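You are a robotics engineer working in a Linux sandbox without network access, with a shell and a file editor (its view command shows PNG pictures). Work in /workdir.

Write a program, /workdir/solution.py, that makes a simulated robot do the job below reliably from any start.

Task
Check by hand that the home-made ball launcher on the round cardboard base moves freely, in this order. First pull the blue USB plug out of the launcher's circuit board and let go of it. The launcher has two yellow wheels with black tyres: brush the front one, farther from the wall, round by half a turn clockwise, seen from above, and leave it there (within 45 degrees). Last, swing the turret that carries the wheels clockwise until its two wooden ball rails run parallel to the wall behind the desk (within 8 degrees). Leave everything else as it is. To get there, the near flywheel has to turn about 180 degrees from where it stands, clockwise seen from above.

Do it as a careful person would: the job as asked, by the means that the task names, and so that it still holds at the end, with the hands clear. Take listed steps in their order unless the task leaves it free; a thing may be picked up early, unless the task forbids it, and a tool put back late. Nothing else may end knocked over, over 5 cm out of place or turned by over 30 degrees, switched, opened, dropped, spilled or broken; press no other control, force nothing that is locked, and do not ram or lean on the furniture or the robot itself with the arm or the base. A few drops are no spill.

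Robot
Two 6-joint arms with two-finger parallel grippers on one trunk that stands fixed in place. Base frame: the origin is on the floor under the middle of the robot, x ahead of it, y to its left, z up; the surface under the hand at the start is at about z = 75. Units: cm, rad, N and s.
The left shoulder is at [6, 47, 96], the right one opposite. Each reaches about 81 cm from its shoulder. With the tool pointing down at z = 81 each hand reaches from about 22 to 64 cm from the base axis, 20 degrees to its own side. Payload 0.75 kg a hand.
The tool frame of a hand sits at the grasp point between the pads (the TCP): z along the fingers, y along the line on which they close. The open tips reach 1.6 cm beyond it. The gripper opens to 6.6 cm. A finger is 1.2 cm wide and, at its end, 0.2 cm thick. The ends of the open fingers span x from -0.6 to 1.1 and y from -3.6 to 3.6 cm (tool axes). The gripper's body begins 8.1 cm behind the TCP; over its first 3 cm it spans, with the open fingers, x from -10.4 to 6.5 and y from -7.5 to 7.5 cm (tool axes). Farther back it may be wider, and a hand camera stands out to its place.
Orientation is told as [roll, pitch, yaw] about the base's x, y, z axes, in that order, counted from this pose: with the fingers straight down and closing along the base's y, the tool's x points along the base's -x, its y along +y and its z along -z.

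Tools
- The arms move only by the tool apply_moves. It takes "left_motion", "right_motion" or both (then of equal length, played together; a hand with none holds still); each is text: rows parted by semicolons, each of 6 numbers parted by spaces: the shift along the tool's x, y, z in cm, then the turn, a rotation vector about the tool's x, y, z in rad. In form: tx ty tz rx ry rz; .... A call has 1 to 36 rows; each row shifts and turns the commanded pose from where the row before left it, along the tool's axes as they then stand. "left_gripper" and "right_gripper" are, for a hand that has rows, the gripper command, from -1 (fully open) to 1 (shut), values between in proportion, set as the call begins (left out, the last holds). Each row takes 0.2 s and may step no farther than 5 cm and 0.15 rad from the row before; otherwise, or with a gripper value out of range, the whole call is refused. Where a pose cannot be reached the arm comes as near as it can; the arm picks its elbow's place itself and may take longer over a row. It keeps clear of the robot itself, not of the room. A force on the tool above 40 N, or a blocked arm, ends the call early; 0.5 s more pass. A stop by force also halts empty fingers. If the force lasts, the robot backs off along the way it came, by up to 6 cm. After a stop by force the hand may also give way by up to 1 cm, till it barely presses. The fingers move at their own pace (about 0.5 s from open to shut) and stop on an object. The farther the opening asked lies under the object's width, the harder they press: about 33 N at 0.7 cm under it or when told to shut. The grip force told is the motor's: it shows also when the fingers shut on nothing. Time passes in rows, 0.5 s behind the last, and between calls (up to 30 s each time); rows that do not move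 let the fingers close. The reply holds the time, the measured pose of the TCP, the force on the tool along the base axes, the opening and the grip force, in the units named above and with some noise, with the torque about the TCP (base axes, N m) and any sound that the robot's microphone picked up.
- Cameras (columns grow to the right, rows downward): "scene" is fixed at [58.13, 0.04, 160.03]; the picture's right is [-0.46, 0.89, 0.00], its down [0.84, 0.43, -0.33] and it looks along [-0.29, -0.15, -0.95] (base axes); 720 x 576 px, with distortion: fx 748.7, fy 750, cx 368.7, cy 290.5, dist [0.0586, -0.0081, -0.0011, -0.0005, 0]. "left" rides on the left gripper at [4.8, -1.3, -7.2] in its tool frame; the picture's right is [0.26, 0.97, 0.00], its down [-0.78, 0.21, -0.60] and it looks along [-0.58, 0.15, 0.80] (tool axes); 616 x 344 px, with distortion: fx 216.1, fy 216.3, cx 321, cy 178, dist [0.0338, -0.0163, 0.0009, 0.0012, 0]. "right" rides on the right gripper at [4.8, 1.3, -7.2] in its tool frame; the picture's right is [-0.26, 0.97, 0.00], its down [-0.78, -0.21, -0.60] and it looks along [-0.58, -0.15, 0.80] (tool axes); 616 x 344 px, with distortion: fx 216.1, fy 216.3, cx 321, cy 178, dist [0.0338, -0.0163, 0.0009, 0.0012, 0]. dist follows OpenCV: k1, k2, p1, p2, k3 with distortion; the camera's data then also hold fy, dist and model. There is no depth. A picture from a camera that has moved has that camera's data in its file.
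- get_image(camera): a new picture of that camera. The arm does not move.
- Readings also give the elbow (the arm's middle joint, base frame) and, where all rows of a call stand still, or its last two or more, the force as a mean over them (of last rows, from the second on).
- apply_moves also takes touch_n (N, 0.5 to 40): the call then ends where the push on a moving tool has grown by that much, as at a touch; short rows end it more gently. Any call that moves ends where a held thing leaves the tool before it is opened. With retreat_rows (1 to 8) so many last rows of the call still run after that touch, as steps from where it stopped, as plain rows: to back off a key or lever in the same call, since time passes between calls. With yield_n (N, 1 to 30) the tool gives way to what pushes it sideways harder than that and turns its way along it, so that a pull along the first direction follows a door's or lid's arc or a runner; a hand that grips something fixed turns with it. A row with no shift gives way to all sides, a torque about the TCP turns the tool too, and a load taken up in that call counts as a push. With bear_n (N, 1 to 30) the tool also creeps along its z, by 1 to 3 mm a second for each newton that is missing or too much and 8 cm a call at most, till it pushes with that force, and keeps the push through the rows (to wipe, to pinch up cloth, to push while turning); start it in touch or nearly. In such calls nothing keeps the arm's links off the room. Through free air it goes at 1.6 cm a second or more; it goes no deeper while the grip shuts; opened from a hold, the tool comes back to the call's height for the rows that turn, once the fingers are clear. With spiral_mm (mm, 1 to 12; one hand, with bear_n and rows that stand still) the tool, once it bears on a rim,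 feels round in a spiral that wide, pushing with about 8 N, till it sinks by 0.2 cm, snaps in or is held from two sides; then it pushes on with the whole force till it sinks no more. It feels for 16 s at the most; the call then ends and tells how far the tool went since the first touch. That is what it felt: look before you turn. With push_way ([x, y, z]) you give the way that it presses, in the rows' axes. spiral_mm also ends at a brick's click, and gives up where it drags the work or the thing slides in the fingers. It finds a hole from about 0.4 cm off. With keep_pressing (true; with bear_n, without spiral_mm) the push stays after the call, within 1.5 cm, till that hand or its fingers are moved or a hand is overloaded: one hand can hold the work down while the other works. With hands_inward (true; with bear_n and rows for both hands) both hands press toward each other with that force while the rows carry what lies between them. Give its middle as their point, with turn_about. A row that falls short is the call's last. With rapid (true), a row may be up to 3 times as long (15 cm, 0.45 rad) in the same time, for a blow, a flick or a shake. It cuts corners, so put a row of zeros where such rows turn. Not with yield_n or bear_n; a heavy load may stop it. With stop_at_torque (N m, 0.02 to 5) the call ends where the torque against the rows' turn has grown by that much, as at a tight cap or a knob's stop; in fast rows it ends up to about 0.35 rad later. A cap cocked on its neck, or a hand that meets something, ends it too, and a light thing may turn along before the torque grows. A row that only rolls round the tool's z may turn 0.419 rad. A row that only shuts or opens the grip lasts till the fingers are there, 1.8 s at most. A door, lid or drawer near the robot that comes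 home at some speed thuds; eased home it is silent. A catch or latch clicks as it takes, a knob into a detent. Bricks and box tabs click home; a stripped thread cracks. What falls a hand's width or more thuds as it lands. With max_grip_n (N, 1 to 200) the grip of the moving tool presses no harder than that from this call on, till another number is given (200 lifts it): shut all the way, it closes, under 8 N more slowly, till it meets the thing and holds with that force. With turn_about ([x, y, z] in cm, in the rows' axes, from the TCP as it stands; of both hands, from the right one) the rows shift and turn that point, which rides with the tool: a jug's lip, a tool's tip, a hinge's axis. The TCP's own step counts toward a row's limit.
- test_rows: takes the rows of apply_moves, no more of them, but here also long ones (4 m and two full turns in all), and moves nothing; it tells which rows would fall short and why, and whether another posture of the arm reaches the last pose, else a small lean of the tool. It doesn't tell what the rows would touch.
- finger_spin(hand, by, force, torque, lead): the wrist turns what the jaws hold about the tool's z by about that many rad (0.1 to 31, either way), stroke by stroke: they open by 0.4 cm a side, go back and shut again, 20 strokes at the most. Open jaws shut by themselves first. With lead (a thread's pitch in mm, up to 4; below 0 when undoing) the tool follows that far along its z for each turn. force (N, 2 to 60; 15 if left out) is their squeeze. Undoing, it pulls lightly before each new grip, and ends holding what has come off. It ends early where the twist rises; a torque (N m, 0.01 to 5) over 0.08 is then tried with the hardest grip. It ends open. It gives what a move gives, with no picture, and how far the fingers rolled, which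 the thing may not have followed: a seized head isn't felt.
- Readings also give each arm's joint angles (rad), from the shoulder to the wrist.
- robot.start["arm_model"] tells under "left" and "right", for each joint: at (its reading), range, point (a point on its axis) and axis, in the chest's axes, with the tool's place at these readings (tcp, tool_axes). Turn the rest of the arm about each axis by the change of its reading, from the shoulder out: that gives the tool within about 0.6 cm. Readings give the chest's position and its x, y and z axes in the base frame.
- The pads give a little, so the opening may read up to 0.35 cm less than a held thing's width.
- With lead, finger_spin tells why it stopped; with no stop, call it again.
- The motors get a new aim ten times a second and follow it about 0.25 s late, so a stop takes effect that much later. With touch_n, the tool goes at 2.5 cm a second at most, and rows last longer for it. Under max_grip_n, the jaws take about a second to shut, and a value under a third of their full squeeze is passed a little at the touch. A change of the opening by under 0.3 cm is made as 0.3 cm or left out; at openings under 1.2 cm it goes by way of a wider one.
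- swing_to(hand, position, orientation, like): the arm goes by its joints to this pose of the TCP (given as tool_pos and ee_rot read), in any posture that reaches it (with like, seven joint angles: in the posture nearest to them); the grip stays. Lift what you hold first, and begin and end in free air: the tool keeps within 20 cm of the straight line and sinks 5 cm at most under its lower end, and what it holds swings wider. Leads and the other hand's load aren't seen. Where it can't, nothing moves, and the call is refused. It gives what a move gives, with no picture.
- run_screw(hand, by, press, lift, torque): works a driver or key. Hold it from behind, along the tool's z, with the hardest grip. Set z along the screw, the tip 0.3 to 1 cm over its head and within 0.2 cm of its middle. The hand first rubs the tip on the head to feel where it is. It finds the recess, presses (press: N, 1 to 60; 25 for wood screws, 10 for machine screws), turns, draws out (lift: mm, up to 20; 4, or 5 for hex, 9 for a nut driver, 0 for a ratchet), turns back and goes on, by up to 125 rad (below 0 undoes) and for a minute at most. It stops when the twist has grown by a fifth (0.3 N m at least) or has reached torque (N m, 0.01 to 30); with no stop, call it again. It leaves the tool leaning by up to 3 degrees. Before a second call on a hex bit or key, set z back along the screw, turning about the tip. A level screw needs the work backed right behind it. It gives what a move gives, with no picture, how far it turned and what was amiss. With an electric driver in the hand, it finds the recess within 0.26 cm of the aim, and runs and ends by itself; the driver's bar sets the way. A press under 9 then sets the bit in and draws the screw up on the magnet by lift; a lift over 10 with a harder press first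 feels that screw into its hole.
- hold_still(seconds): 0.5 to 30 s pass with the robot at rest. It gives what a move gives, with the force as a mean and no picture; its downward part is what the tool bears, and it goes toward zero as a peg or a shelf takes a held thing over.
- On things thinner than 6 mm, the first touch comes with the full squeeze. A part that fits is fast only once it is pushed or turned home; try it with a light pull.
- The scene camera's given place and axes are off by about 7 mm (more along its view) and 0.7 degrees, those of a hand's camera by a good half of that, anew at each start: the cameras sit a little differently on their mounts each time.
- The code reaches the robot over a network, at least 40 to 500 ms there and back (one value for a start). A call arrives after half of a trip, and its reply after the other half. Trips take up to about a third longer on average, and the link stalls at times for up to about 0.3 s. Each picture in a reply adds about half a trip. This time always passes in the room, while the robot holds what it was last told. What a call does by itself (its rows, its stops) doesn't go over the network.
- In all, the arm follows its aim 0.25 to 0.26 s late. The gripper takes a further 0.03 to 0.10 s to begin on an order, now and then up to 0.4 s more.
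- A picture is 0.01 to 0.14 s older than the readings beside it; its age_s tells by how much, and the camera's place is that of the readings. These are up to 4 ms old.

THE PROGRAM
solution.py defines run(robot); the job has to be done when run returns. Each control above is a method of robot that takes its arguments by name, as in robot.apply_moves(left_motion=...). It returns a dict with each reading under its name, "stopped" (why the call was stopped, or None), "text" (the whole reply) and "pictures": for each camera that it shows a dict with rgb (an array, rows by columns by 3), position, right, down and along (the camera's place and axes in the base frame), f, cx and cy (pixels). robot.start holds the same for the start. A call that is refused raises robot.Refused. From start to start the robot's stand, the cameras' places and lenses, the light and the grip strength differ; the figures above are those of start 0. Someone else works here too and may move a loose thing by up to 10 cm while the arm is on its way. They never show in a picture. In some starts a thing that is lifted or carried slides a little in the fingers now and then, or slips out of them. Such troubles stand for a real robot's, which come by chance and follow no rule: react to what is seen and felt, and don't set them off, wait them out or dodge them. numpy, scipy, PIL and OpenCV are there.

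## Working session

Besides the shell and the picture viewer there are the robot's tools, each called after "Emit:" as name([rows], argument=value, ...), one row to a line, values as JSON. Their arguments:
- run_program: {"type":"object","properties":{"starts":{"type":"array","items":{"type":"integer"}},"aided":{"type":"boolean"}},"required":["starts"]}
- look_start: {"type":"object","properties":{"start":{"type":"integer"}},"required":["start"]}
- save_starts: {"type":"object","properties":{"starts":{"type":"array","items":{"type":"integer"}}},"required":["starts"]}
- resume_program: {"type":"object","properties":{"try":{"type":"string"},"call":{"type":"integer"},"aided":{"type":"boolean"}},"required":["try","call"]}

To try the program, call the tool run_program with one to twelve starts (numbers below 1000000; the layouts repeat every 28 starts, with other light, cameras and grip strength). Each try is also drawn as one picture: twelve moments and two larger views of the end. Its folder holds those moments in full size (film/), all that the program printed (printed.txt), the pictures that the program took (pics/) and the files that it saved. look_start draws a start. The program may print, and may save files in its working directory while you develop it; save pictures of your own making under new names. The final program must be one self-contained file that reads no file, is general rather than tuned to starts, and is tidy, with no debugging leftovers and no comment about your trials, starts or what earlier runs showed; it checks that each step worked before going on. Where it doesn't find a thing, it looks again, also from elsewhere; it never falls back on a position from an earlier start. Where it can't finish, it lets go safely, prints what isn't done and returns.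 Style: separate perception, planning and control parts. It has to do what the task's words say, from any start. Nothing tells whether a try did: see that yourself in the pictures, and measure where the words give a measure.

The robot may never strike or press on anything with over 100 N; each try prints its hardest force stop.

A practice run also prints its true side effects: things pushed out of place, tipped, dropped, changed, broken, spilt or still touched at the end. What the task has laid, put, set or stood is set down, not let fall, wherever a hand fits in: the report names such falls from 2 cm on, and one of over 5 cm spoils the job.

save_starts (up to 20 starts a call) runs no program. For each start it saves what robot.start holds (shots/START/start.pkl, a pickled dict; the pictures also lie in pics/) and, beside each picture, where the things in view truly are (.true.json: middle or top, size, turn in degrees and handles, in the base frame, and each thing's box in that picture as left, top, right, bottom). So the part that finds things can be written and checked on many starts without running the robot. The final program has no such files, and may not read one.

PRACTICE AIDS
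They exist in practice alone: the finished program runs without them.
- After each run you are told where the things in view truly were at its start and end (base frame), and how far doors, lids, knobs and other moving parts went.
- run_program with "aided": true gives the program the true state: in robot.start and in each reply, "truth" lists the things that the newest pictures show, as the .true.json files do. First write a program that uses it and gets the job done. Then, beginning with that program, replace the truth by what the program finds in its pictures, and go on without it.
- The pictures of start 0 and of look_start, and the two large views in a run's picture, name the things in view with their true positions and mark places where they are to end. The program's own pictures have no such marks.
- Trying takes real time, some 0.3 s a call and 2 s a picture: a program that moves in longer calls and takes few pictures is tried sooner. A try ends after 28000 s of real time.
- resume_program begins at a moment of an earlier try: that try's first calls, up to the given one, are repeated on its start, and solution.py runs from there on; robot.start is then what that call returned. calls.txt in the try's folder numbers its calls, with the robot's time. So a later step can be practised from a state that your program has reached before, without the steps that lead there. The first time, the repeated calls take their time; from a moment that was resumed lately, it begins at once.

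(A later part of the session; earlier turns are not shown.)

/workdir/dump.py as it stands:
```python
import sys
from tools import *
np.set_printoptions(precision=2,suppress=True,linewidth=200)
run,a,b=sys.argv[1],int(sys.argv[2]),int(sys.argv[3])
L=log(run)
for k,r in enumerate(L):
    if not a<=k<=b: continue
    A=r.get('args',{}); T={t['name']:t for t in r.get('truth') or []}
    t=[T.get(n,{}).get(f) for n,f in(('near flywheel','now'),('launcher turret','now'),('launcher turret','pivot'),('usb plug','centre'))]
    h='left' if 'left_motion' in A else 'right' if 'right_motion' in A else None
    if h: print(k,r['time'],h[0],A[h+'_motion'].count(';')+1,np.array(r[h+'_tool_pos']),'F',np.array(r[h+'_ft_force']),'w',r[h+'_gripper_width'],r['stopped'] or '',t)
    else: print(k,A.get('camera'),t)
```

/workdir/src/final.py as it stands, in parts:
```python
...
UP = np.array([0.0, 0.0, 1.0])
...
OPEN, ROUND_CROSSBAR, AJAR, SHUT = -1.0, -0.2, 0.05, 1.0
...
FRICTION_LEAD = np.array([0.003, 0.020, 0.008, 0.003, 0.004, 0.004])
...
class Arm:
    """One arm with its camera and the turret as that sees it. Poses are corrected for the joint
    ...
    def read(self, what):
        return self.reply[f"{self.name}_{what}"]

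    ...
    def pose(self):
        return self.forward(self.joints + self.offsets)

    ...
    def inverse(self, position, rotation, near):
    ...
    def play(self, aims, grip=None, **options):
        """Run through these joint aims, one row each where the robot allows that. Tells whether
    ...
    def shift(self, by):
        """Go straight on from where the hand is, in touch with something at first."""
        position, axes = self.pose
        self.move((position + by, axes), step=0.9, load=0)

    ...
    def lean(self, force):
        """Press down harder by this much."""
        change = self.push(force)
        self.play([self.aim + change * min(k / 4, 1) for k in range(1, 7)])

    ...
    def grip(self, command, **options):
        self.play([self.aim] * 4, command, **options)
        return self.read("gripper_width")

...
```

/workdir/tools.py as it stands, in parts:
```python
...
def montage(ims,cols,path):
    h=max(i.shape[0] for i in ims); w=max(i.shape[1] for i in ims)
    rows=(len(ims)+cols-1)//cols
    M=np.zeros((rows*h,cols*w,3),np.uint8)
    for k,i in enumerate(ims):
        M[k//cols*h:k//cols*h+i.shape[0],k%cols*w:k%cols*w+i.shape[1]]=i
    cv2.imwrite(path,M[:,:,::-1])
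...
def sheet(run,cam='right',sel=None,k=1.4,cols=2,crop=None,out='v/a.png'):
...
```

```bash
cd /workdir && cat runs/040_start49/printed.txt | fold -w 220; echo; cat runs/041_start49/printed.txt | fold -w 220; cat runs/038_start49/printed.txt | cut -c1-250; python dump.py 039_start49 30 56
```

```text
time: 88.3 | left_tool_pos: [51.17, 13.2, 77.03] | left_ee_rot: [-0.148, 1.119, 2.807] | left_ft_force: [-1.4, 2.4, 25.2] | left_wrist_torque: [-0.08, -0.23, -0.18] | left_gripper_width: 0.0 | left_finger_force: 19.8 | l
eft_joint angles: [0.843, 0.836, 0.0, 1.785, -2.189, 0.759, -0.538] | left_elbow: [23.51, 27.41, 111.68] | right_tool_pos: [47.66, -0.83, 77.26] | right_ee_rot: [0.096, 1.056, -3.03] | right_ft_force: [20.6, 21.9, -15.2]
 | right_wrist_torque: [0.16, 0.26, 0.46] | right_gripper_width: 1.27 | right_finger_force: 25.0 | right_joint angles: [1.087, 1.04, 0.0, 1.216, -1.415, 0.895, -1.126] | right_elbow: [19.41, -21.4, 106.1] | right joints 
allow a turn about the tool's z of: [4.189, -1.92] | chest position: [-0.02,

time: 94.7 | left_tool_pos: [51.18, 13.22, 77.02] | left_ee_rot: [-0.148, 1.119, 2.807] | left_ft_force: [-1.6, 2.4, 25.5] | left_mean force: [-2.31, 2.08, 25.92] | left_wrist_torque: [-0.07, -0.2, -0.03] | left_gripper_
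width: 0.0 | left_finger_force: 19.1 | left_joint angles: [0.841, 0.836, 0.0, 1.785, -2.189, 0.759, -0.538] | left_elbow: [23.49, 27.41, 111.67] | right_tool_pos: [46.82, -0.55, 77.34] | right_ee_rot: [0.087, 1.052, -3.0
4] | right_ft_force: [7.4, 15.5, -4.0] | right_mean force: [9.4, 16.74, -5.16] | right_wrist_torque: [-0.16, -0.08, -0.26] | right_gripper_width: 3.17 | right_finger_force: 0.1 | right_joint angles: [1.103, 1.033, 0.0, 1
.225, -1.403, 0.906, -1.117] | right_elbow: [19.0, -21.3, 106.2] | right joint
Could not pull the USB plug: the plug has not come clear of its socket.
Could not pull the USB plug: the plug has not come clear of its socket.
Could not pull the USB plug: the plug has not come clear of its socket.
Could not pull the USB plug: the plug has not come clear of its socket.
Could not pull the USB plug: the plug has not come clear of its socket.
Not done: pull the USB plug, turn the front wheel, swing the turret.
30 60.4 r 6 [45.93 -0.78 81.1 ] F [ -9.1 -16.    7.2] w 3.1  [-0.0, 20.0, [59.6, 7.9, 84.8], [50.3, -0.9, 76.7]]
31 right [-0.0, 20.0, [59.6, 7.9, 84.8], [50.3, -0.9, 76.7]]
32 64.5 l 14 [43.42 14.36 83.27] F [ 1.5 -3.5  6.4] w 0.0  [-0.0, 20.0, [59.6, 7.9, 84.8], [50.3, -0.9, 76.7]]
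33 66.3 l 5 [46.05 13.96 80.87] F [-9.   8.7  8. ] w 0.0  [-0.0, 20.0, [59.6, 7.9, 84.8], [50.3, -0.9, 76.7]]
34 scene [-0.0, 20.0, [59.6, 7.9, 84.8], [50.3, -0.9, 76.7]]
35 69.4 l 9 [50.97 13.12 77.08] F [-9.8  8.9 11.6] w 0.0  [-0.0, 20.0, [59.6, 7.9, 84.8], [50.3, -0.9, 76.7]]
36 71.4 l 6 [51.14 13.16 77.07] F [-5.   5.1 18.7] w 0.0  [-0.0, 20.0, [59.6, 7.9, 84.8], [50.3, -0.9, 76.7]]
37 73.4 l 6 [51.17 13.2  77.06] F [-1.8  1.6 26.1] w 0.0  [-0.0, 20.0, [59.6, 7.9, 84.8], [50.3, -0.9, 76.7]]
38 75.4 l 6 [51.19 13.26 77.05] F [ 0.9 -0.1 27.5] w 0.0  [-0.0, 20.0, [59.6, 7.9, 84.8], [50.3, -0.9, 76.7]]
39 77.3 l 6 [51.2  13.28 77.04] F [-2.7  3.7 30.4] w 0.0  [-0.0, 20.0, [59.6, 7.9, 84.8], [50.3, -0.9, 76.7]]
40 79.2 r 5 [43.05 -0.48 83.69] F [ 0.3 -2.9 -8.3] w 3.1  [-0.0, 20.0, [59.6, 7.9, 84.8], [50.3, -0.9, 76.7]]
41 80.8 r 4 [43.2  -0.22 84.22] F [-0.4  4.7 -8. ] w 3.1  [-0.0, 20.0, [59.6, 7.9, 84.8], [50.3, -0.9, 76.7]]
42 right [-0.0, 20.0, [59.6, 7.9, 84.8], [50.3, -0.9, 76.7]]
43 83.0 r 5 [45.95 -0.48 81.45] F [ -9.8 -16.5   6.1] w 3.1  [-0.0, 20.0, [59.6, 7.9, 84.8], [50.3, -0.9, 76.7]]
44 right [-0.0, 20.0, [59.6, 7.9, 84.8], [50.3, -0.9, 76.7]]
45 85.0 r 4 [49.05 -0.53 78.99] F [-11.4 -17.    7.8] w 3.1  [-0.0, 20.0, [59.6, 7.9, 84.8], [50.3, -0.9, 76.7]]
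46 86.4 r 3 [49.44 -0.47 77.26] F [ -9.8 -15.3   8.1] w 3.1  [-0.0, 20.0, [59.6, 7.9, 84.8], [50.3, -0.9, 76.7]]
47 88.2 r 4 [49.51 -0.46 77.31] F [-10.8 -17.1   9.4] w 1.25  [-0.0, 20.0, [59.6, 7.9, 84.8], [50.3, -0.9, 76.7]]
48 90.0 r 5 [48.14 -0.6  76.98] F [12.6 17.6 -4.9] w 1.25  [-0.0, 20.0, [59.6, 7.9, 84.8], [49.0, -1.0, 76.4]]
49 91.6 r 4 [46.88 -0.37 76.97] F [ 11.5  18.8 -12.3] w 1.25  [-0.0, 20.0, [59.6, 7.9, 84.8], [47.7, -0.8, 76.4]]
50 93.4 r 4 [46.81 -0.47 77.05] F [ 10.6  18.1 -11. ] w 3.14  [-0.0, 20.0, [59.6, 7.9, 84.8], [47.4, -0.9, 76.3]]
51 95.0 r 4 [46.81 -0.43 79.85] F [ 11.   19.2 -12.1] w 3.14  [-0.0, 20.0, [59.6, 7.9, 84.8], [47.4, -0.9, 76.3]]
52 96.6 r 4 [43.17 -0.15 84.1 ] F [  8.8  18.4 -10.1] w 3.14  [-0.0, 20.0, [59.6, 7.9, 84.8], [47.4, -0.9, 76.3]]
53 right [-0.0, 20.0, [59.6, 7.9, 84.8], [47.4, -0.9, 76.3]]
54 98.8 r 5 [42.78 -0.68 81.26] F [1.4 4.4 4.2] w 3.14  [-0.0, 20.0, [59.6, 7.9, 84.8], [47.4, -0.9, 76.3]]
55 right [-0.0, 20.0, [59.6, 7.9, 84.8], [47.4, -0.9, 76.3]]
56 101.0 l 5 [50.06 13.65 77.59] F [  9.2  -9.5 -13.5] w 0.0  [-0.0, 20.0, [59.6, 7.9, 84.8], [47.4, -0.9, 76.3]]
```

```bash
cd /workdir && cat > solution.py <<'E'
def run(robot):
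    s=robot.start
    for k in s:
        if k.startswith(('right_','left_','heard','time')): print(k,s[k],end=' | ')
    print()
    for c in('right','left'): r=robot.get_image(camera=c)
    for t in r.get('truth') or []:
        if t['name'] in('usb plug','launcher turret') or 'launcher' in t['name']: print({k:v for k,v in t.items() if k!='box'})
E
```

```text
(no output)
```

Emit:
resume_program(try="038_start49", call=45, aided=true)

```text
start 49: the program ran to its end; ended at 86 s after 2 calls; force stops 0; side effects: launcher is still touched; usb plug is still touched; jumper is still touched; jumper is still touched; jumper is still touched; picture: runs/042_start49/film.png
truly, at the start (base frame, cm): usb plug middle [50.3, -0.9, 76.7], turned -90.0 degrees; near flywheel middle [53.1, 5.1, 90.0], turned to -0.0 degrees (shut 0.0, open 360.0); launcher turret middle [54.3, 17.1, 97.4], turned to 20.0 degrees (shut 0.0, open 30.0); jumper wire middle [51.5, -0.6, 83.3]; jumper wire middle [42.3, 12.7, 74.6]; jumper wire middle [47.9, 11.5, 76.6]; jumper wire middle [42.0, 13.6, 74.1]; jumper wire middle [52.9, 4.8, 81.0]; jumper wire middle [52.0, -1.9, 83.2]; jumper wire middle [47.5, 15.1, 75.9]; jumper wire middle [46.8, 17.7, 75.2]; jumper wire middle [49.2, 0.0, 77.6]; jumper wire middle [48.6, 3.1, 75.8]; jumper wire middle [48.4, 0.1, 76.3]; far flywheel middle [63.0, 8.7, 90.2], turned to -0.0 degrees (shut 0.0, open 360.0); jumper wire middle [50.2, -9.2, 75.5]
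truly, at the end (base frame, cm): usb plug middle [50.4, -0.8, 76.7], turned -90.0 degrees; near flywheel middle [53.2, 5.1, 90.0], turned to -0.0 degrees (shut 0.0, open 360.0); launcher turret middle [54.4, 17.1, 97.4], turned to 20.0 degrees (shut 0.0, open 30.0); jumper wire middle [49.3, -0.3, 77.0]; jumper wire middle [48.5, 0.1, 76.3]; jumper wire middle [47.9, 12.2, 76.8]; jumper wire middle [47.5, 15.1, 75.9]; jumper wire middle [48.6, 3.2, 75.8]; jumper wire middle [46.8, 17.7, 75.2]; jumper wire middle [51.5, -0.6, 83.3]; jumper wire middle [52.0, -1.9, 83.2]; AA battery middle [57.4, 18.8, 76.6], turned -92.0 degrees; jumper wire middle [52.9, 4.8, 81.0]; jumper wire middle [42.7, 13.7, 75.6]; jumper wire middle [50.3, -9.2, 75.5]; sensor lead middle [57.9, -3.5, 77.9]
truly, parts that move: near flywheel turns from 0 (shut) to 360 (open) degrees: -0 at the start, -0 to -0 on the way, -0 at the end; launcher turret turns from 0 (shut) to 30 (open) degrees: 20 at the start, 20 to 20 on the way, 20 at the end; far flywheel turns from 0 (shut) to 360 (open) degrees: -0 at the start, -0 to -0 on the way, -0 at the end
time 84.6 | left_tool_pos [51.16, 13.18, 77.02] | left_ee_rot [-0.143, 1.119, 2.81] | left_ft_force [1.3, 0.9, 25.4] | left_mean force [0.93, 0.19, 25.3] | left_wrist_torque [-0.05, 0.07, -0.18] | left_gripper_width 0.0 | left_finger_force 19.1 | left_joint angles [0.841, 0.836, 0.0, 1.785, -2.19, 0.757, -0.536] | left_elbow [23.49, 27.41, 111.67] | right_tool_pos [49.5, -0.44, 77.24] | right_ee_rot [0.106, 1.051, -3.019] | right_ft_force [-10.0, -11.7, 6.8] | right_mean force [-11.23, -17.15, 8.95] | right_wrist_torque [-0.18, -0.17, -0.4] | right_gripper_width 1.27 | right_finger_force 24.5 | right_joint angles [1.059, 1.079, 0.0, 1.129, -1.384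, 0.881, -1.199] | right_elbow [20.3, -21.5, 104.9] | 
{'name': 'usb plug', 'centre': [50.4, -0.8, 76.7], 'size': [1.4, 1.2, 4.4], 'yaw': -90.0, 'tilt': 91, 'foot_top_z': [76.1, 77.3]}
{'name': 'launcher turret', 'centre': [54.4, 17.1, 97.4], 'handles': [[55.7, -3.0, 88.1]], 'moves': 'turns', 'axis': [0.0, 0.0, 1.0], 'pivot': [59.6, 7.9, 84.8], 'now': 20.0, 'shut_open': [0.0, 30.0]}
```

Emit:
resume_program(try="038_start49", call=46, aided=true)

```text
start 49: the program ran to its end; ended at 88 s after 2 calls; force stops 0; side effects: launcher is still touched; usb plug is still touched; jumper is still touched; jumper is still touched; jumper is still touched; picture: runs/043_start49/film.png
truly, at the start (base frame, cm): usb plug middle [50.3, -0.9, 76.7], turned -90.0 degrees; near flywheel middle [53.1, 5.1, 90.0], turned to -0.0 degrees (shut 0.0, open 360.0); launcher turret middle [54.3, 17.1, 97.4], turned to 20.0 degrees (shut 0.0, open 30.0); jumper wire middle [51.5, -0.6, 83.3]; jumper wire middle [42.3, 12.7, 74.6]; jumper wire middle [47.9, 11.5, 76.6]; jumper wire middle [42.0, 13.6, 74.1]; jumper wire middle [52.9, 4.8, 81.0]; jumper wire middle [52.0, -1.9, 83.2]; jumper wire middle [47.5, 15.1, 75.9]; jumper wire middle [46.8, 17.7, 75.2]; jumper wire middle [49.2, 0.0, 77.6]; jumper wire middle [48.6, 3.1, 75.8]; jumper wire middle [48.4, 0.1, 76.3]; far flywheel middle [63.0, 8.7, 90.2], turned to -0.0 degrees (shut 0.0, open 360.0); jumper wire middle [50.2, -9.2, 75.5]
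truly, at the end (base frame, cm): usb plug middle [49.4, -1.1, 76.7], turned -89.0 degrees; near flywheel middle [52.5, 4.8, 90.0], turned to -0.0 degrees (shut 0.0, open 360.0); launcher turret middle [54.1, 16.8, 97.4], turned to 20.0 degrees (shut 0.0, open 30.0); jumper wire middle [48.4, -0.5, 76.9]; jumper wire middle [47.6, 0.1, 76.3]; jumper wire middle [47.2, 15.1, 75.9]; jumper wire middle [47.5, 12.1, 76.9]; jumper wire middle [47.9, 3.1, 75.8]; jumper wire middle [46.6, 17.6, 75.2]; jumper wire middle [50.6, -0.8, 83.3]; jumper wire middle [51.1, -2.1, 83.2]; AA battery middle [57.2, 18.4, 76.6], turned -94.0 degrees; jumper wire middle [52.2, 4.6, 81.0]; jumper wire middle [49.1, -9.3, 75.5]; AA battery middle [58.7, 18.3, 76.6], turned 86.0 degrees; jumper wire middle [42.3, 13.9, 75.6]
truly, parts that move: near flywheel turns from 0 (shut) to 360 (open) degrees: -0 at the start, -0 to -0 on the way, -0 at the end; launcher turret turns from 0 (shut) to 30 (open) degrees: 20 at the start, 20 to 20 on the way, 20 at the end; far flywheel turns from 0 (shut) to 360 (open) degrees: -0 at the start, -0 to -0 on the way, -0 at the end
time 86.5 | left_tool_pos [51.17, 13.2, 77.03] | left_ee_rot [-0.145, 1.119, 2.81] | left_ft_force [0.5, 1.2, 25.2] | left_wrist_torque [-0.08, -0.02, -0.13] | left_gripper_width 0.0 | left_finger_force 19.8 | left_joint angles [0.841, 0.836, 0.0, 1.785, -2.189, 0.759, -0.536] | left_elbow [23.51, 27.41, 111.68] | right_tool_pos [48.59, -0.67, 77.22] | right_ee_rot [0.106, 1.054, -3.014] | right_ft_force [21.5, 24.1, -7.8] | right_wrist_torque [0.23, 0.28, 0.36] | right_gripper_width 1.27 | right_finger_force 25.0 | right_joint angles [1.072, 1.058, 0.0, 1.178, -1.407, 0.885, -1.161] | right_elbow [19.91, -21.5, 105.5] | 
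{'name': 'usb plug', 'centre': [49.4, -1.1, 76.7], 'size': [1.4, 1.2, 4.4], 'yaw': -89.0, 'tilt': 91, 'foot_top_z': [76.1, 77.3]}
{'name': 'launcher turret', 'centre': [54.1, 16.8, 97.4], 'handles': [[54.7, -3.4, 88.1]], 'moves': 'turns', 'axis': [0.0, 0.0, 1.0], 'pivot': [59.0, 7.4, 84.8], 'now': 20.0, 'shut_open': [0.0, 30.0]}
```

```bash
cd /workdir && cat > src/exp4.py <<'E'

def run(robot):
    np.set_printoptions(precision=1,suppress=True,linewidth=170,floatmode='fixed')
    arm=Arm(robot,'right')
    j=arm.joints
    pos,ax=arm.pose
    fw=np.sign(arm.inverse(pos+[0.3,0,-0.3],ax,j)-j)
    arm.aim=j+fw*FRICTION_LEAD
    bk=np.sign(arm.inverse(pos-[1,0,0.05],ax,j)-j)
    push=arm.push(LOAD)
    robot.get_image(camera='right')
    def show(tag):
        r=arm.reply; T={t['name']:t for t in r.get('truth') or []}
        print(tag,arm.pose[0]-pos,'F',np.array(r.get('right_mean force',r['right_ft_force'])),'L',np.array(r.get('left_mean force',r['left_ft_force'])),r.get('heard') or '',T.get('usb plug',{}).get('centre'),T.get('launcher turret',{}).get('pivot'))
    for d in STEPS:
        a=arm.inverse(pos-[d,0,0.05],ax,j)+bk*FRICTION_LEAD+push
        arm.play([a]*4); show(d)
    a=arm.inverse(pos-[3,0,0.05],ax,j)+bk*FRICTION_LEAD
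    arm.play([a]*4); show('end')
    arm.grip(AJAR); arm.shift(3*UP); show('free')
STEPS=[0,0.3,0.6,0.9,1.2,1.5,1.8,2.1]
E
(cat src/final.py src/exp4.py; echo "LOAD=16") > solution.py
```

```text
(no output)
```

Emit:
resume_program(try="038_start49", call=45, aided=true)

```text
start 49: the program ran to its end; ended at 103 s after 12 calls; force stops 0; side effects: launcher is still touched; jumper is still touched; jumper is still touched; picture: runs/044_start49/film.png
truly, at the start (base frame, cm): usb plug middle [50.3, -0.9, 76.7], turned -90.0 degrees; near flywheel middle [53.1, 5.1, 90.0], turned to -0.0 degrees (shut 0.0, open 360.0); launcher turret middle [54.3, 17.1, 97.4], turned to 20.0 degrees (shut 0.0, open 30.0); jumper wire middle [51.5, -0.6, 83.3]; jumper wire middle [42.3, 12.7, 74.6]; jumper wire middle [47.9, 11.5, 76.6]; jumper wire middle [42.0, 13.6, 74.1]; jumper wire middle [52.9, 4.8, 81.0]; jumper wire middle [52.0, -1.9, 83.2]; jumper wire middle [47.5, 15.1, 75.9]; jumper wire middle [46.8, 17.7, 75.2]; jumper wire middle [49.2, 0.0, 77.6]; jumper wire middle [48.6, 3.1, 75.8]; jumper wire middle [48.4, 0.1, 76.3]; far flywheel middle [63.0, 8.7, 90.2], turned to -0.0 degrees (shut 0.0, open 360.0); jumper wire middle [50.2, -9.2, 75.5]
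truly, at the end (base frame, cm): usb plug middle [48.0, -1.4, 76.6], turned -88.0 degrees; near flywheel middle [51.4, 4.5, 90.0], turned to 0.6 degrees (shut 0.0, open 360.0); launcher turret middle [53.8, 16.3, 97.4], turned to 19.7 degrees (shut 0.0, open 30.0); jumper wire middle [47.1, -0.7, 76.9]; jumper wire middle [46.2, -0.1, 76.3]; jumper wire middle [46.7, 15.0, 75.9]; jumper wire middle [49.2, -1.0, 83.3]; jumper wire middle [49.6, -2.4, 83.2]; jumper wire middle [46.8, 12.0, 76.8]; jumper wire middle [46.7, 3.0, 75.8]; jumper wire middle [46.9, 18.6, 75.4]; AA battery middle [56.9, 17.7, 76.6], turned -97.0 degrees; jumper wire middle [51.1, 4.3, 81.0]; AA battery middle [58.4, 17.5, 76.6], turned 83.0 degrees; jumper wire middle [47.2, -9.4, 75.4]; jumper wire middle [41.8, 13.9, 75.6]
truly, parts that move: near flywheel turns from 0 (shut) to 360 (open) degrees: -0 at the start, -0 to 0.6 on the way, 0.6 at the end; launcher turret turns from 0 (shut) to 30 (open) degrees: 20 at the start, 19.7 to 20.1 on the way, 19.7 at the end; far flywheel turns from 0 (shut) to 360 (open) degrees: -0 at the start, -0 to -0 on the way, -0 at the end
0 [-0.0 -0.1 -0.1] F [14.8 21.5  2.6] L [ 1.1  0.4 25.4]  [50.3, -0.9, 76.6] [59.6, 7.9, 84.8]
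0.3 [-0.1 -0.1 -0.0] F [20.1 26.3  0.8] L [ 0.6  0.6 24.8]  [50.3, -0.9, 76.6] [59.6, 7.9, 84.8]
0.6 [-0.3 -0.2 -0.0] F [21.5 24.9  0.5] L [ 0.1  0.6 24.6]  [50.1, -1.0, 76.6] [59.5, 7.8, 84.8]
0.9 [-0.4 -0.3 -0.1] F [21.8 24.3  0.5] L [ 0.5  0.8 24.7]  [49.9, -1.0, 76.6] [59.3, 7.7, 84.8]
1.2 [-0.8 -0.3 -0.1] F [22.4 23.6  0.7] L [ 0.2  0.4 24.6]  [49.6, -1.1, 76.6] [59.1, 7.5, 84.8]
1.5 [-1.0 -0.3  0.0] F [22.9 24.2  0.7] L [-2.0  2.4 25.2]  [49.4, -1.2, 76.6] [59.0, 7.3, 84.8]
1.8 [-1.2 -0.5 -0.0] F [21.9 21.9  0.4] L [-1.7  2.3 25.2]  [49.1, -1.3, 76.6] [58.8, 7.2, 84.8]
2.1 [-1.6 -0.4 -0.0] F [20.4 22.5  1.1] L [-1.4  1.7 25.4]  [48.8, -1.3, 76.6] [58.6, 7.0, 84.8]
end [-2.3 -0.5 -0.1] F [ 17.8  20.6 -13.1] L [-1.4  1.7 24.8]  [48.0, -1.4, 76.6] [58.1, 6.7, 84.8]
free [-2.8 -0.6  2.7] F [ 11.1  18.5 -11.4] L [-1.5  1.5 25.5]  [48.0, -1.4, 76.6] [58.1, 6.7, 84.8]
```

```bash
cd /workdir && python - <<'E'
s=open('src/exp4.py').read()
s=s.replace("    for d in STEPS:","    left=Arm(robot,'left')\n    if LEAN: left.lean(LEAN); print('left',left.read('mean force'),left.read('tool_pos'))\n    for d in STEPS:")
s=s.replace("STEPS=[0,0.3,0.6,0.9,1.2,1.5,1.8,2.1]","STEPS=[-0.3,-0.15,0,0.15,0.3,0.45,0.6,0.8,1.0,1.2,1.5]")
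open('src/exp4.py','w').write(s)
E
(cat src/final.py src/exp4.py; echo "LOAD=8; LEAN=9") > solution.py
```

```text
(no output)
```

Emit:
resume_program(try="038_start49", call=45, aided=true)

```text
start 49: the program crashed; ended at 90 s after 4 calls; force stops 1, the hardest at 40 N; side effects: launcher is still touched; usb plug is still touched; jumper is still touched; jumper is still touched; jumper is still touched; picture: runs/045_start49/film.png
truly, at the start (base frame, cm): usb plug middle [50.3, -0.9, 76.7], turned -90.0 degrees; near flywheel middle [53.1, 5.1, 90.0], turned to -0.0 degrees (shut 0.0, open 360.0); launcher turret middle [54.3, 17.1, 97.4], turned to 20.0 degrees (shut 0.0, open 30.0); jumper wire middle [51.5, -0.6, 83.3]; jumper wire middle [42.3, 12.7, 74.6]; jumper wire middle [47.9, 11.5, 76.6]; jumper wire middle [42.0, 13.6, 74.1]; jumper wire middle [52.9, 4.8, 81.0]; jumper wire middle [52.0, -1.9, 83.2]; jumper wire middle [47.5, 15.1, 75.9]; jumper wire middle [46.8, 17.7, 75.2]; jumper wire middle [49.2, 0.0, 77.6]; jumper wire middle [48.6, 3.1, 75.8]; jumper wire middle [48.4, 0.1, 76.3]; far flywheel middle [63.0, 8.7, 90.2], turned to -0.0 degrees (shut 0.0, open 360.0); jumper wire middle [50.2, -9.2, 75.5]
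truly, at the end (base frame, cm): usb plug middle [50.4, -0.9, 76.6], turned -89.0 degrees; near flywheel middle [53.1, 5.1, 90.0], turned to 0.1 degrees (shut 0.0, open 360.0); launcher turret middle [54.4, 17.1, 97.4], turned to 19.8 degrees (shut 0.0, open 30.0); jumper wire middle [49.4, -0.4, 76.8]; jumper wire middle [48.5, 0.1, 76.3]; jumper wire middle [47.5, 15.1, 75.9]; jumper wire middle [47.9, 12.2, 76.9]; jumper wire middle [48.6, 3.1, 75.8]; jumper wire middle [47.0, 18.1, 75.3]; jumper wire middle [51.5, -0.7, 83.3]; jumper wire middle [52.0, -1.9, 83.2]; AA battery middle [57.4, 18.8, 76.6], turned -92.0 degrees; jumper wire middle [52.9, 4.8, 81.0]; jumper wire middle [50.3, -9.2, 75.5]; jumper wire middle [42.7, 13.9, 75.6]; AA battery middle [58.9, 18.7, 76.6], turned 88.0 degrees
truly, parts that move: near flywheel turns from 0 (shut) to 360 (open) degrees: -0 at the start, -0 to 0.1 on the way, 0.1 at the end; launcher turret turns from 0 (shut) to 30 (open) degrees: 20 at the start, 19.8 to 20 on the way, 19.8 at the end; far flywheel turns from 0 (shut) to 360 (open) degrees: -0 at the start, -0 to -0 on the way, -0 at the end
left [2.63, -2.98, 32.48] [51.15, 13.18, 77.01]
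-0.3 [ 0.0 -0.1 -0.1] F [ 7.3 12.4  0.3] L [ 2.3 -2.4 33.2]  [50.4, -0.9, 76.6] [59.6, 7.9, 84.8]
Traceback (most recent call last):
  File "solution.py", line 953, in run
    arm.play([a]*4); show(d)
    ~~~~~~~~^^^^^^^
  File "solution.py", line 564, in play
    raise Failure(f"the {self.name} hand was stopped ({self.reply['stopped']})")
<run_path>.Failure: the right hand was stopped (stopped in row 4 (left hand): the force on the tool passed its limit at 40 N (the readings are from after the stop); the commanded pose is now the measured one)
```

View /workdir/runs/042_start49/film.png

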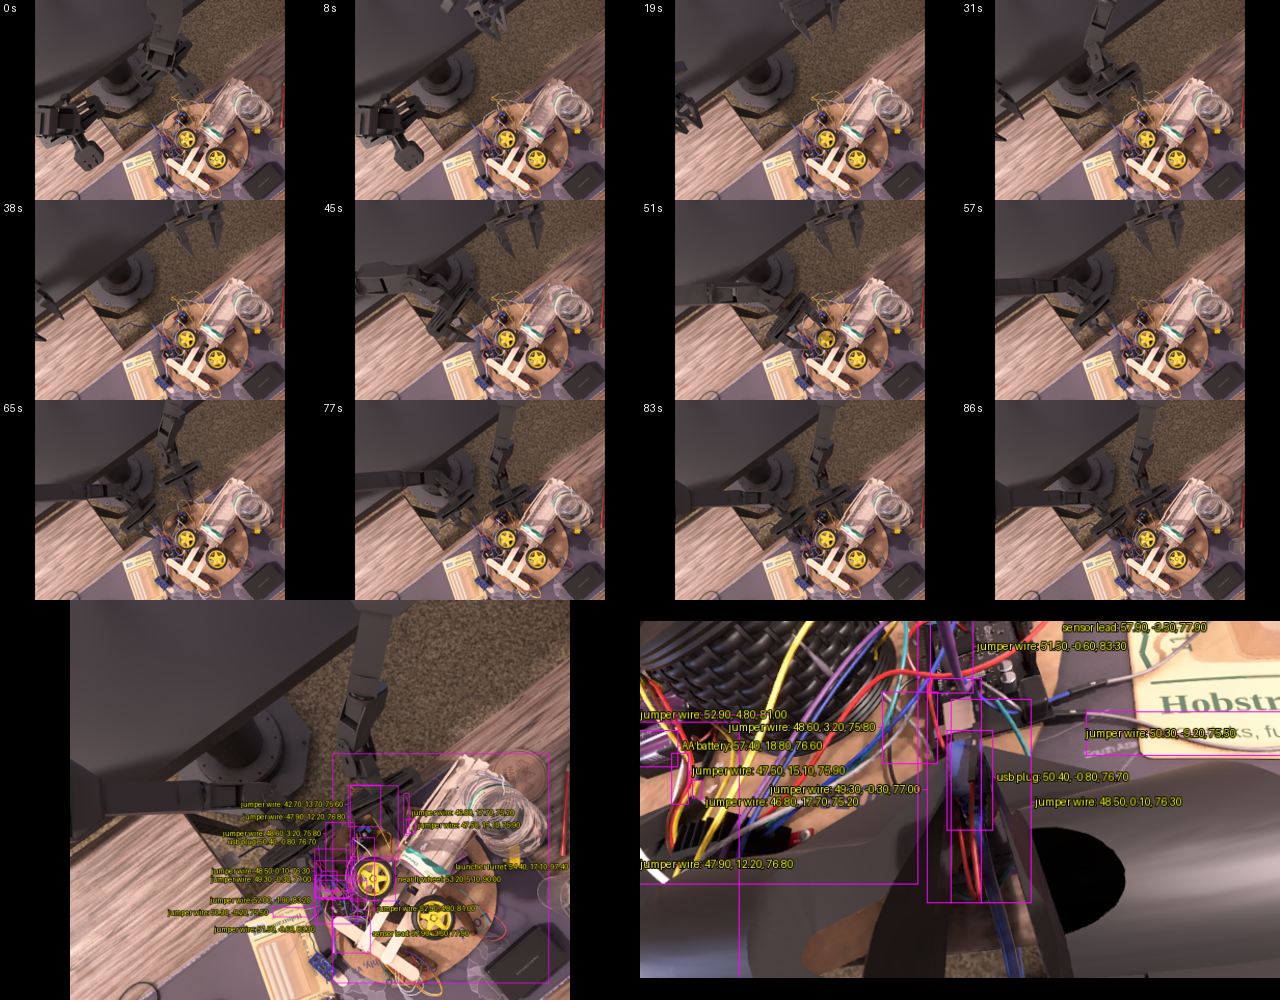

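```bash
cd /workdir && (cat src/final.py src/exp4.py; echo "LOAD=8; LEAN=0") > solution.py; sed -n 44,50p runs/039_start49/calls.txt
```

```text
44 83.2 s get_image
45 85.0 s apply_moves
46 86.4 s apply_moves
47 88.2 s apply_moves
48 90.0 s apply_moves
49 91.6 s apply_moves
50 93.4 s apply_moves
```

Emit:
resume_program(try="039_start49", call=47, aided=true)

```text
start 49: the program ran to its end; ended at 111 s after 15 calls; force stops 0; side effects: launcher is still touched; picture: runs/046_start49/film.png
truly, at the start (base frame, cm): usb plug middle [50.3, -0.9, 76.7], turned -90.0 degrees; near flywheel middle [53.1, 5.1, 90.0], turned to -0.0 degrees (shut 0.0, open 360.0); launcher turret middle [54.3, 17.1, 97.4], turned to 20.0 degrees (shut 0.0, open 30.0); jumper wire middle [51.5, -0.6, 83.3]; jumper wire middle [42.3, 12.7, 74.6]; jumper wire middle [47.9, 11.5, 76.6]; jumper wire middle [42.0, 13.6, 74.1]; jumper wire middle [52.9, 4.8, 81.0]; jumper wire middle [52.0, -1.9, 83.2]; jumper wire middle [47.5, 15.1, 75.9]; jumper wire middle [46.8, 17.7, 75.2]; jumper wire middle [49.2, 0.0, 77.6]; jumper wire middle [48.6, 3.1, 75.8]; jumper wire middle [48.4, 0.1, 76.3]; far flywheel middle [63.0, 8.7, 90.2], turned to -0.0 degrees (shut 0.0, open 360.0); jumper wire middle [50.2, -9.2, 75.5]
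truly, at the end (base frame, cm): usb plug middle [47.0, -0.8, 76.2], turned -88.0 degrees; near flywheel middle [52.9, 5.0, 90.0], turned to 0.4 degrees (shut 0.0, open 360.0); launcher turret middle [54.3, 17.0, 97.4], turned to 19.4 degrees (shut 0.0, open 30.0); jumper wire middle [49.0, -0.5, 77.5]; jumper wire middle [47.3, 15.0, 75.9]; jumper wire middle [48.2, 0.1, 76.2]; jumper wire middle [47.7, 12.1, 76.9]; jumper wire middle [46.7, 17.6, 75.2]; jumper wire middle [48.4, 3.1, 75.8]; jumper wire middle [51.2, -0.7, 83.3]; jumper wire middle [51.8, -2.0, 83.1]; AA battery middle [57.2, 18.7, 76.6], turned -92.0 degrees; AA battery middle [58.7, 18.6, 76.6], turned 88.0 degrees; jumper wire middle [42.3, 13.5, 75.6]; jumper wire middle [52.7, 4.7, 81.0]; jumper wire middle [41.8, 13.6, 74.1]
truly, parts that move: near flywheel turns from 0 (shut) to 360 (open) degrees: -0 at the start, -0 to 0.4 on the way, 0.4 at the end; launcher turret turns from 0 (shut) to 30 (open) degrees: 20 at the start, 19.4 to 20 on the way, 19.4 at the end; far flywheel turns from 0 (shut) to 360 (open) degrees: -0 at the start, -0 to -0 on the way, -0 at the end
-0.3 [ 0.0 -0.0  0.0] F [4.6 5.3 1.3] L [ 0.5  0.2 29.6]  [50.3, -0.8, 76.7] [59.6, 7.9, 84.8]
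-0.15 [ 0.0 -0.0  0.0] F [6.3 7.1 0.7] L [ 0.2  0.2 28.9]  [50.3, -0.9, 76.7] [59.6, 7.9, 84.8]
0 [ 0.0 -0.1 -0.0] F [12.1 17.0  0.1] L [ 0.2  0.3 29.0]  [50.3, -0.9, 76.7] [59.6, 7.9, 84.8]
0.15 [-0.0 -0.1  0.0] F [16.2 21.7  0.1] L [ 0.4  0.7 29.4]  [50.3, -0.9, 76.7] [59.6, 7.9, 84.8]
0.3 [-0.0 -0.1 -0.0] F [16.6 18.9 -0.1] L [ 0.3  0.2 28.9]  [50.2, -0.9, 76.7] [59.5, 7.8, 84.8]
0.45 [-0.2 -0.1  0.0] F [17.2 20.5 -3.4] L [ 0.2  0.2 29.2]  [50.1, -0.9, 76.7] [59.5, 7.8, 84.8]
0.6 [-0.3 -0.2  0.0] F [16.7 19.7  0.1] L [ 0.0  0.3 28.9]  [50.0, -1.0, 76.7] [59.5, 7.8, 84.8]
0.8 [-0.5 -0.1  0.0] F [18.4 22.7  0.2] L [-0.0  0.1 29.1]  [49.8, -1.0, 76.7] [59.4, 7.8, 84.8]
1.0 [-1.2 -0.2 -0.2] F [ 9.4 14.7  0.2] L [ 0.2  0.3 28.8] pop [49.1, -1.1, 76.4] [59.4, 7.8, 84.8]
1.2 [-1.2 -0.3 -0.3] F [12.2 17.1 -0.2] L [-0.0  0.4 29.0]  [49.1, -1.1, 76.4] [59.4, 7.7, 84.8]
1.5 [-1.4 -0.4 -0.3] F [13.5 17.5 -0.1] L [-0.2  0.0 29.0]  [48.9, -1.2, 76.4] [59.4, 7.7, 84.8]
end [-3.0 -0.2 -0.3] F [10.8 17.4 -8.6] L [ 0.0  0.5 29.1]  [47.3, -1.1, 76.4] [59.4, 7.7, 84.8]
free [-3.2 -0.5  2.2] F [ 10.6  17.6 -11.5] L [-0.5  1.6 28.9]  [47.0, -0.8, 76.2] [59.4, 7.7, 84.8]
```

```bash
cd /workdir && cp runs/042_start49/solution.py solution.py; ls runs/042_start49/pics runs/038_start49/pics | head -40; cat tools.py
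```

```text
runs/038_start49/pics:
000_left.json
000_left.png
000_right.json
000_right.png
000_scene.json
000_scene.png
007_scene.json
007_scene.png
008_scene.json
008_scene.png
010_left.json
010_left.png
013_left.json
013_left.png
015_left.json
015_left.png
018_left.json
018_left.png
020_scene.json
020_scene.png
022_right.json
022_right.png
025_right.json
025_right.png
027_right.json
027_right.png
030_right.json
030_right.png
032_scene.json
032_scene.png
035_right.json
035_right.png
038_right.json
038_right.png
043_scene.json
043_scene.png
049_right.json
049_right.png
051_right.json
import cv2, numpy as np, json, pickle
def load(s): return pickle.load(open(f'/workdir/shots/{s}/start.pkl','rb'))
def truth(s):
    d={}
    for c in ('left','right','scene'):
        for t in json.load(open(f'/workdir/shots/{s}/pics/000_{c}.true.json'))['things']:
            d[t['name']]=t
    return d
def montage(ims,cols,path):
    h=max(i.shape[0] for i in ims); w=max(i.shape[1] for i in ims)
    rows=(len(ims)+cols-1)//cols
    M=np.zeros((rows*h,cols*w,3),np.uint8)
    for k,i in enumerate(ims):
        M[k//cols*h:k//cols*h+i.shape[0],k%cols*w:k%cols*w+i.shape[1]]=i
    cv2.imwrite(path,M[:,:,::-1])
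import glob
def sheet(run,cam='right',sel=None,k=1.4,cols=2,crop=None,out='v/a.png'):
    fs=sorted(glob.glob(f'/workdir/runs/{run}*/pics/*{cam}.png'))
    if sel is not None: fs=[fs[i] for i in sel if -len(fs)<=i<len(fs)]
    ims=[]
    for f in fs:
        i=cv2.imread(f)[:,:,::-1]
        if crop: i=i[crop[1]:crop[3],crop[0]:crop[2]]
        i=cv2.resize(i,None,fx=k,fy=k,interpolation=cv2.INTER_CUBIC).copy()
        cv2.putText(i,f.split('/')[-1][:3],(3,18),0,.6,(255,255,0),2); ims.append(i)
    montage(ims,cols,out)
def log(run): return pickle.load(open(sorted(glob.glob(f'/workdir/runs/{run}*/log.pkl'))[0],'rb'))
def camR(p): return np.array([p['right'],p['down'],p['along']])
def camK(p): return np.array([[p['f'],0,p['cx']],[0,p['fy'],p['cy']],[0,0,1.]])
def proj(p,X):
    X=np.atleast_2d(np.array(X,float)); c=(X-p['position'])@camR(p).T
    return cv2.projectPoints(c,np.zeros(3),np.zeros(3),camK(p),np.array(p['dist'],float))[0][:,0]
def jac(m,q):
    from lib1 import fk,Rot
    P,O=fk(m,q);J=[]
    for i in(0,1,3,4,5,6):
        d=np.zeros(7);d[i]=1e-5;P1,O1=fk(m,q+d);J.append(np.r_[(P1-P)/100,Rot.from_matrix(O1@O.T).as_rotvec()]/1e-5)
    return np.array(J).T
def taus(run,h,t0,t1,s=0):
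    am=load(s)['arm_model'][h];prev=None
    for r in log(run):
        if 'time' in r and h+'_joint angles' in r:
            q=np.array(r[h+'_joint angles'])
            if t0<=r['time']<=t1: print(r['time'],'dq',np.round(np.delete(q-prev,2)*1e3),'tau',np.round(jac(am,q).T@np.r_[r[h+'_ft_force'],r[h+'_wrist_torque']],2))
            prev=q
    print('per N of Fx',np.round(jac(am,q)[0],2),'Fz',np.round(jac(am,q)[2],2))
```

Emit:
resume_program(try="039_start49", call=47, aided=true)

```text
start 49: the program ran to its end; ended at 89 s after 2 calls; force stops 0; side effects: launcher is still touched; usb plug is still touched; jumper is still touched; picture: runs/047_start49/film.png
truly, at the start (base frame, cm): usb plug middle [50.3, -0.9, 76.7], turned -90.0 degrees; near flywheel middle [53.1, 5.1, 90.0], turned to -0.0 degrees (shut 0.0, open 360.0); launcher turret middle [54.3, 17.1, 97.4], turned to 20.0 degrees (shut 0.0, open 30.0); jumper wire middle [51.5, -0.6, 83.3]; jumper wire middle [42.3, 12.7, 74.6]; jumper wire middle [47.9, 11.5, 76.6]; jumper wire middle [42.0, 13.6, 74.1]; jumper wire middle [52.9, 4.8, 81.0]; jumper wire middle [52.0, -1.9, 83.2]; jumper wire middle [47.5, 15.1, 75.9]; jumper wire middle [46.8, 17.7, 75.2]; jumper wire middle [49.2, 0.0, 77.6]; jumper wire middle [48.6, 3.1, 75.8]; jumper wire middle [48.4, 0.1, 76.3]; far flywheel middle [63.0, 8.7, 90.2], turned to -0.0 degrees (shut 0.0, open 360.0); jumper wire middle [50.2, -9.2, 75.5]
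truly, at the end (base frame, cm): usb plug middle [50.3, -0.8, 76.7], turned -91.0 degrees; near flywheel middle [53.1, 5.1, 90.0], turned to -0.0 degrees (shut 0.0, open 360.0); launcher turret middle [54.3, 17.1, 97.4], turned to 20.0 degrees (shut 0.0, open 30.0); jumper wire middle [49.2, -0.4, 77.6]; jumper wire middle [48.4, 0.1, 76.3]; jumper wire middle [47.5, 15.1, 75.9]; jumper wire middle [47.9, 12.2, 76.8]; jumper wire middle [48.6, 3.2, 75.8]; jumper wire middle [46.8, 17.7, 75.2]; jumper wire middle [51.5, -0.6, 83.3]; jumper wire middle [52.0, -1.9, 83.2]; AA battery middle [57.4, 18.8, 76.6], turned -92.0 degrees; jumper wire middle [52.9, 4.8, 81.0]; jumper wire middle [50.2, -9.2, 75.5]; jumper wire middle [42.5, 13.6, 75.6]; AA battery middle [58.9, 18.8, 76.6], turned 88.0 degrees
truly, parts that move: near flywheel turns from 0 (shut) to 360 (open) degrees: -0 at the start, -0 to -0 on the way, -0 at the end; launcher turret turns from 0 (shut) to 30 (open) degrees: 20 at the start, 20 to 20 on the way, 20 at the end; far flywheel turns from 0 (shut) to 360 (open) degrees: -0 at the start, -0 to -0 on the way, -0 at the end
time 88.2 | left_tool_pos [51.24, 13.28, 77.01] | left_ee_rot [-0.131, 1.119, 2.819] | left_ft_force [0.6, 0.6, 28.8] | left_mean force [0.24, -0.12, 29.21] | left_wrist_torque [-0.05, -0.18, -0.05] | left_gripper_width 0.0 | left_finger_force 19.1 | left_joint angles [0.838, 0.834, 0.0, 1.789, -2.203, 0.756, -0.524] | left_elbow [23.59, 27.51, 111.67] | right_tool_pos [49.51, -0.45, 77.3] | right_ee_rot [0.098, 1.049, -3.023] | right_ft_force [-11.3, -16.1, 9.1] | right_mean force [-10.85, -16.39, 8.99] | right_wrist_torque [0.16, 0.07, 0.11] | right_gripper_width 1.25 | right_finger_force 24.5 | right_joint angles [1.058, 1.073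, 0.0, 1.136, -1.384, 0.874, -1.197] | right_elbow [20.3, -21.6, 105.1] | 
{'name': 'usb plug', 'centre': [50.3, -0.8, 76.7], 'size': [1.4, 1.2, 4.4], 'yaw': -90.0, 'tilt': 90, 'foot_top_z': [76.1, 77.3]}
{'name': 'launcher turret', 'centre': [54.3, 17.1, 97.4], 'handles': [[55.7, -3.1, 88.1]], 'moves': 'turns', 'axis': [0.0, 0.0, 1.0], 'pivot': [59.6, 7.9, 84.8], 'now': 20.0, 'shut_open': [0.0, 30.0]}
```

```bash
cd /workdir && python - <<'E'
from tools import *
import glob
ims=[]
for run in ('042_start49','047_start49'):
    for cam,crop in (('right',(208,40,408,300)),('left',(180,40,440,300))):
        f=sorted(glob.glob(f'runs/{run}/pics/*{cam}.png'))[-1]; print(f)
        i=cv2.imread(f)[:,:,::-1][crop[1]:crop[3],crop[0]:crop[2]]
        i=(255*(i/255.)**0.7).astype(np.uint8)
        ims.append(cv2.resize(i,None,fx=2.6,fy=2.6,interpolation=cv2.INTER_CUBIC))
montage(ims,2,'v/a.png')
sheet('038_start49','right',sel=[5,6,7,8,9,10],k=1.1,out='v/b.png')
E
```

```text
runs/042_start49/pics/059_right.png
runs/042_start49/pics/060_left.png
runs/047_start49/pics/062_right.png
runs/047_start49/pics/063_left.png
```

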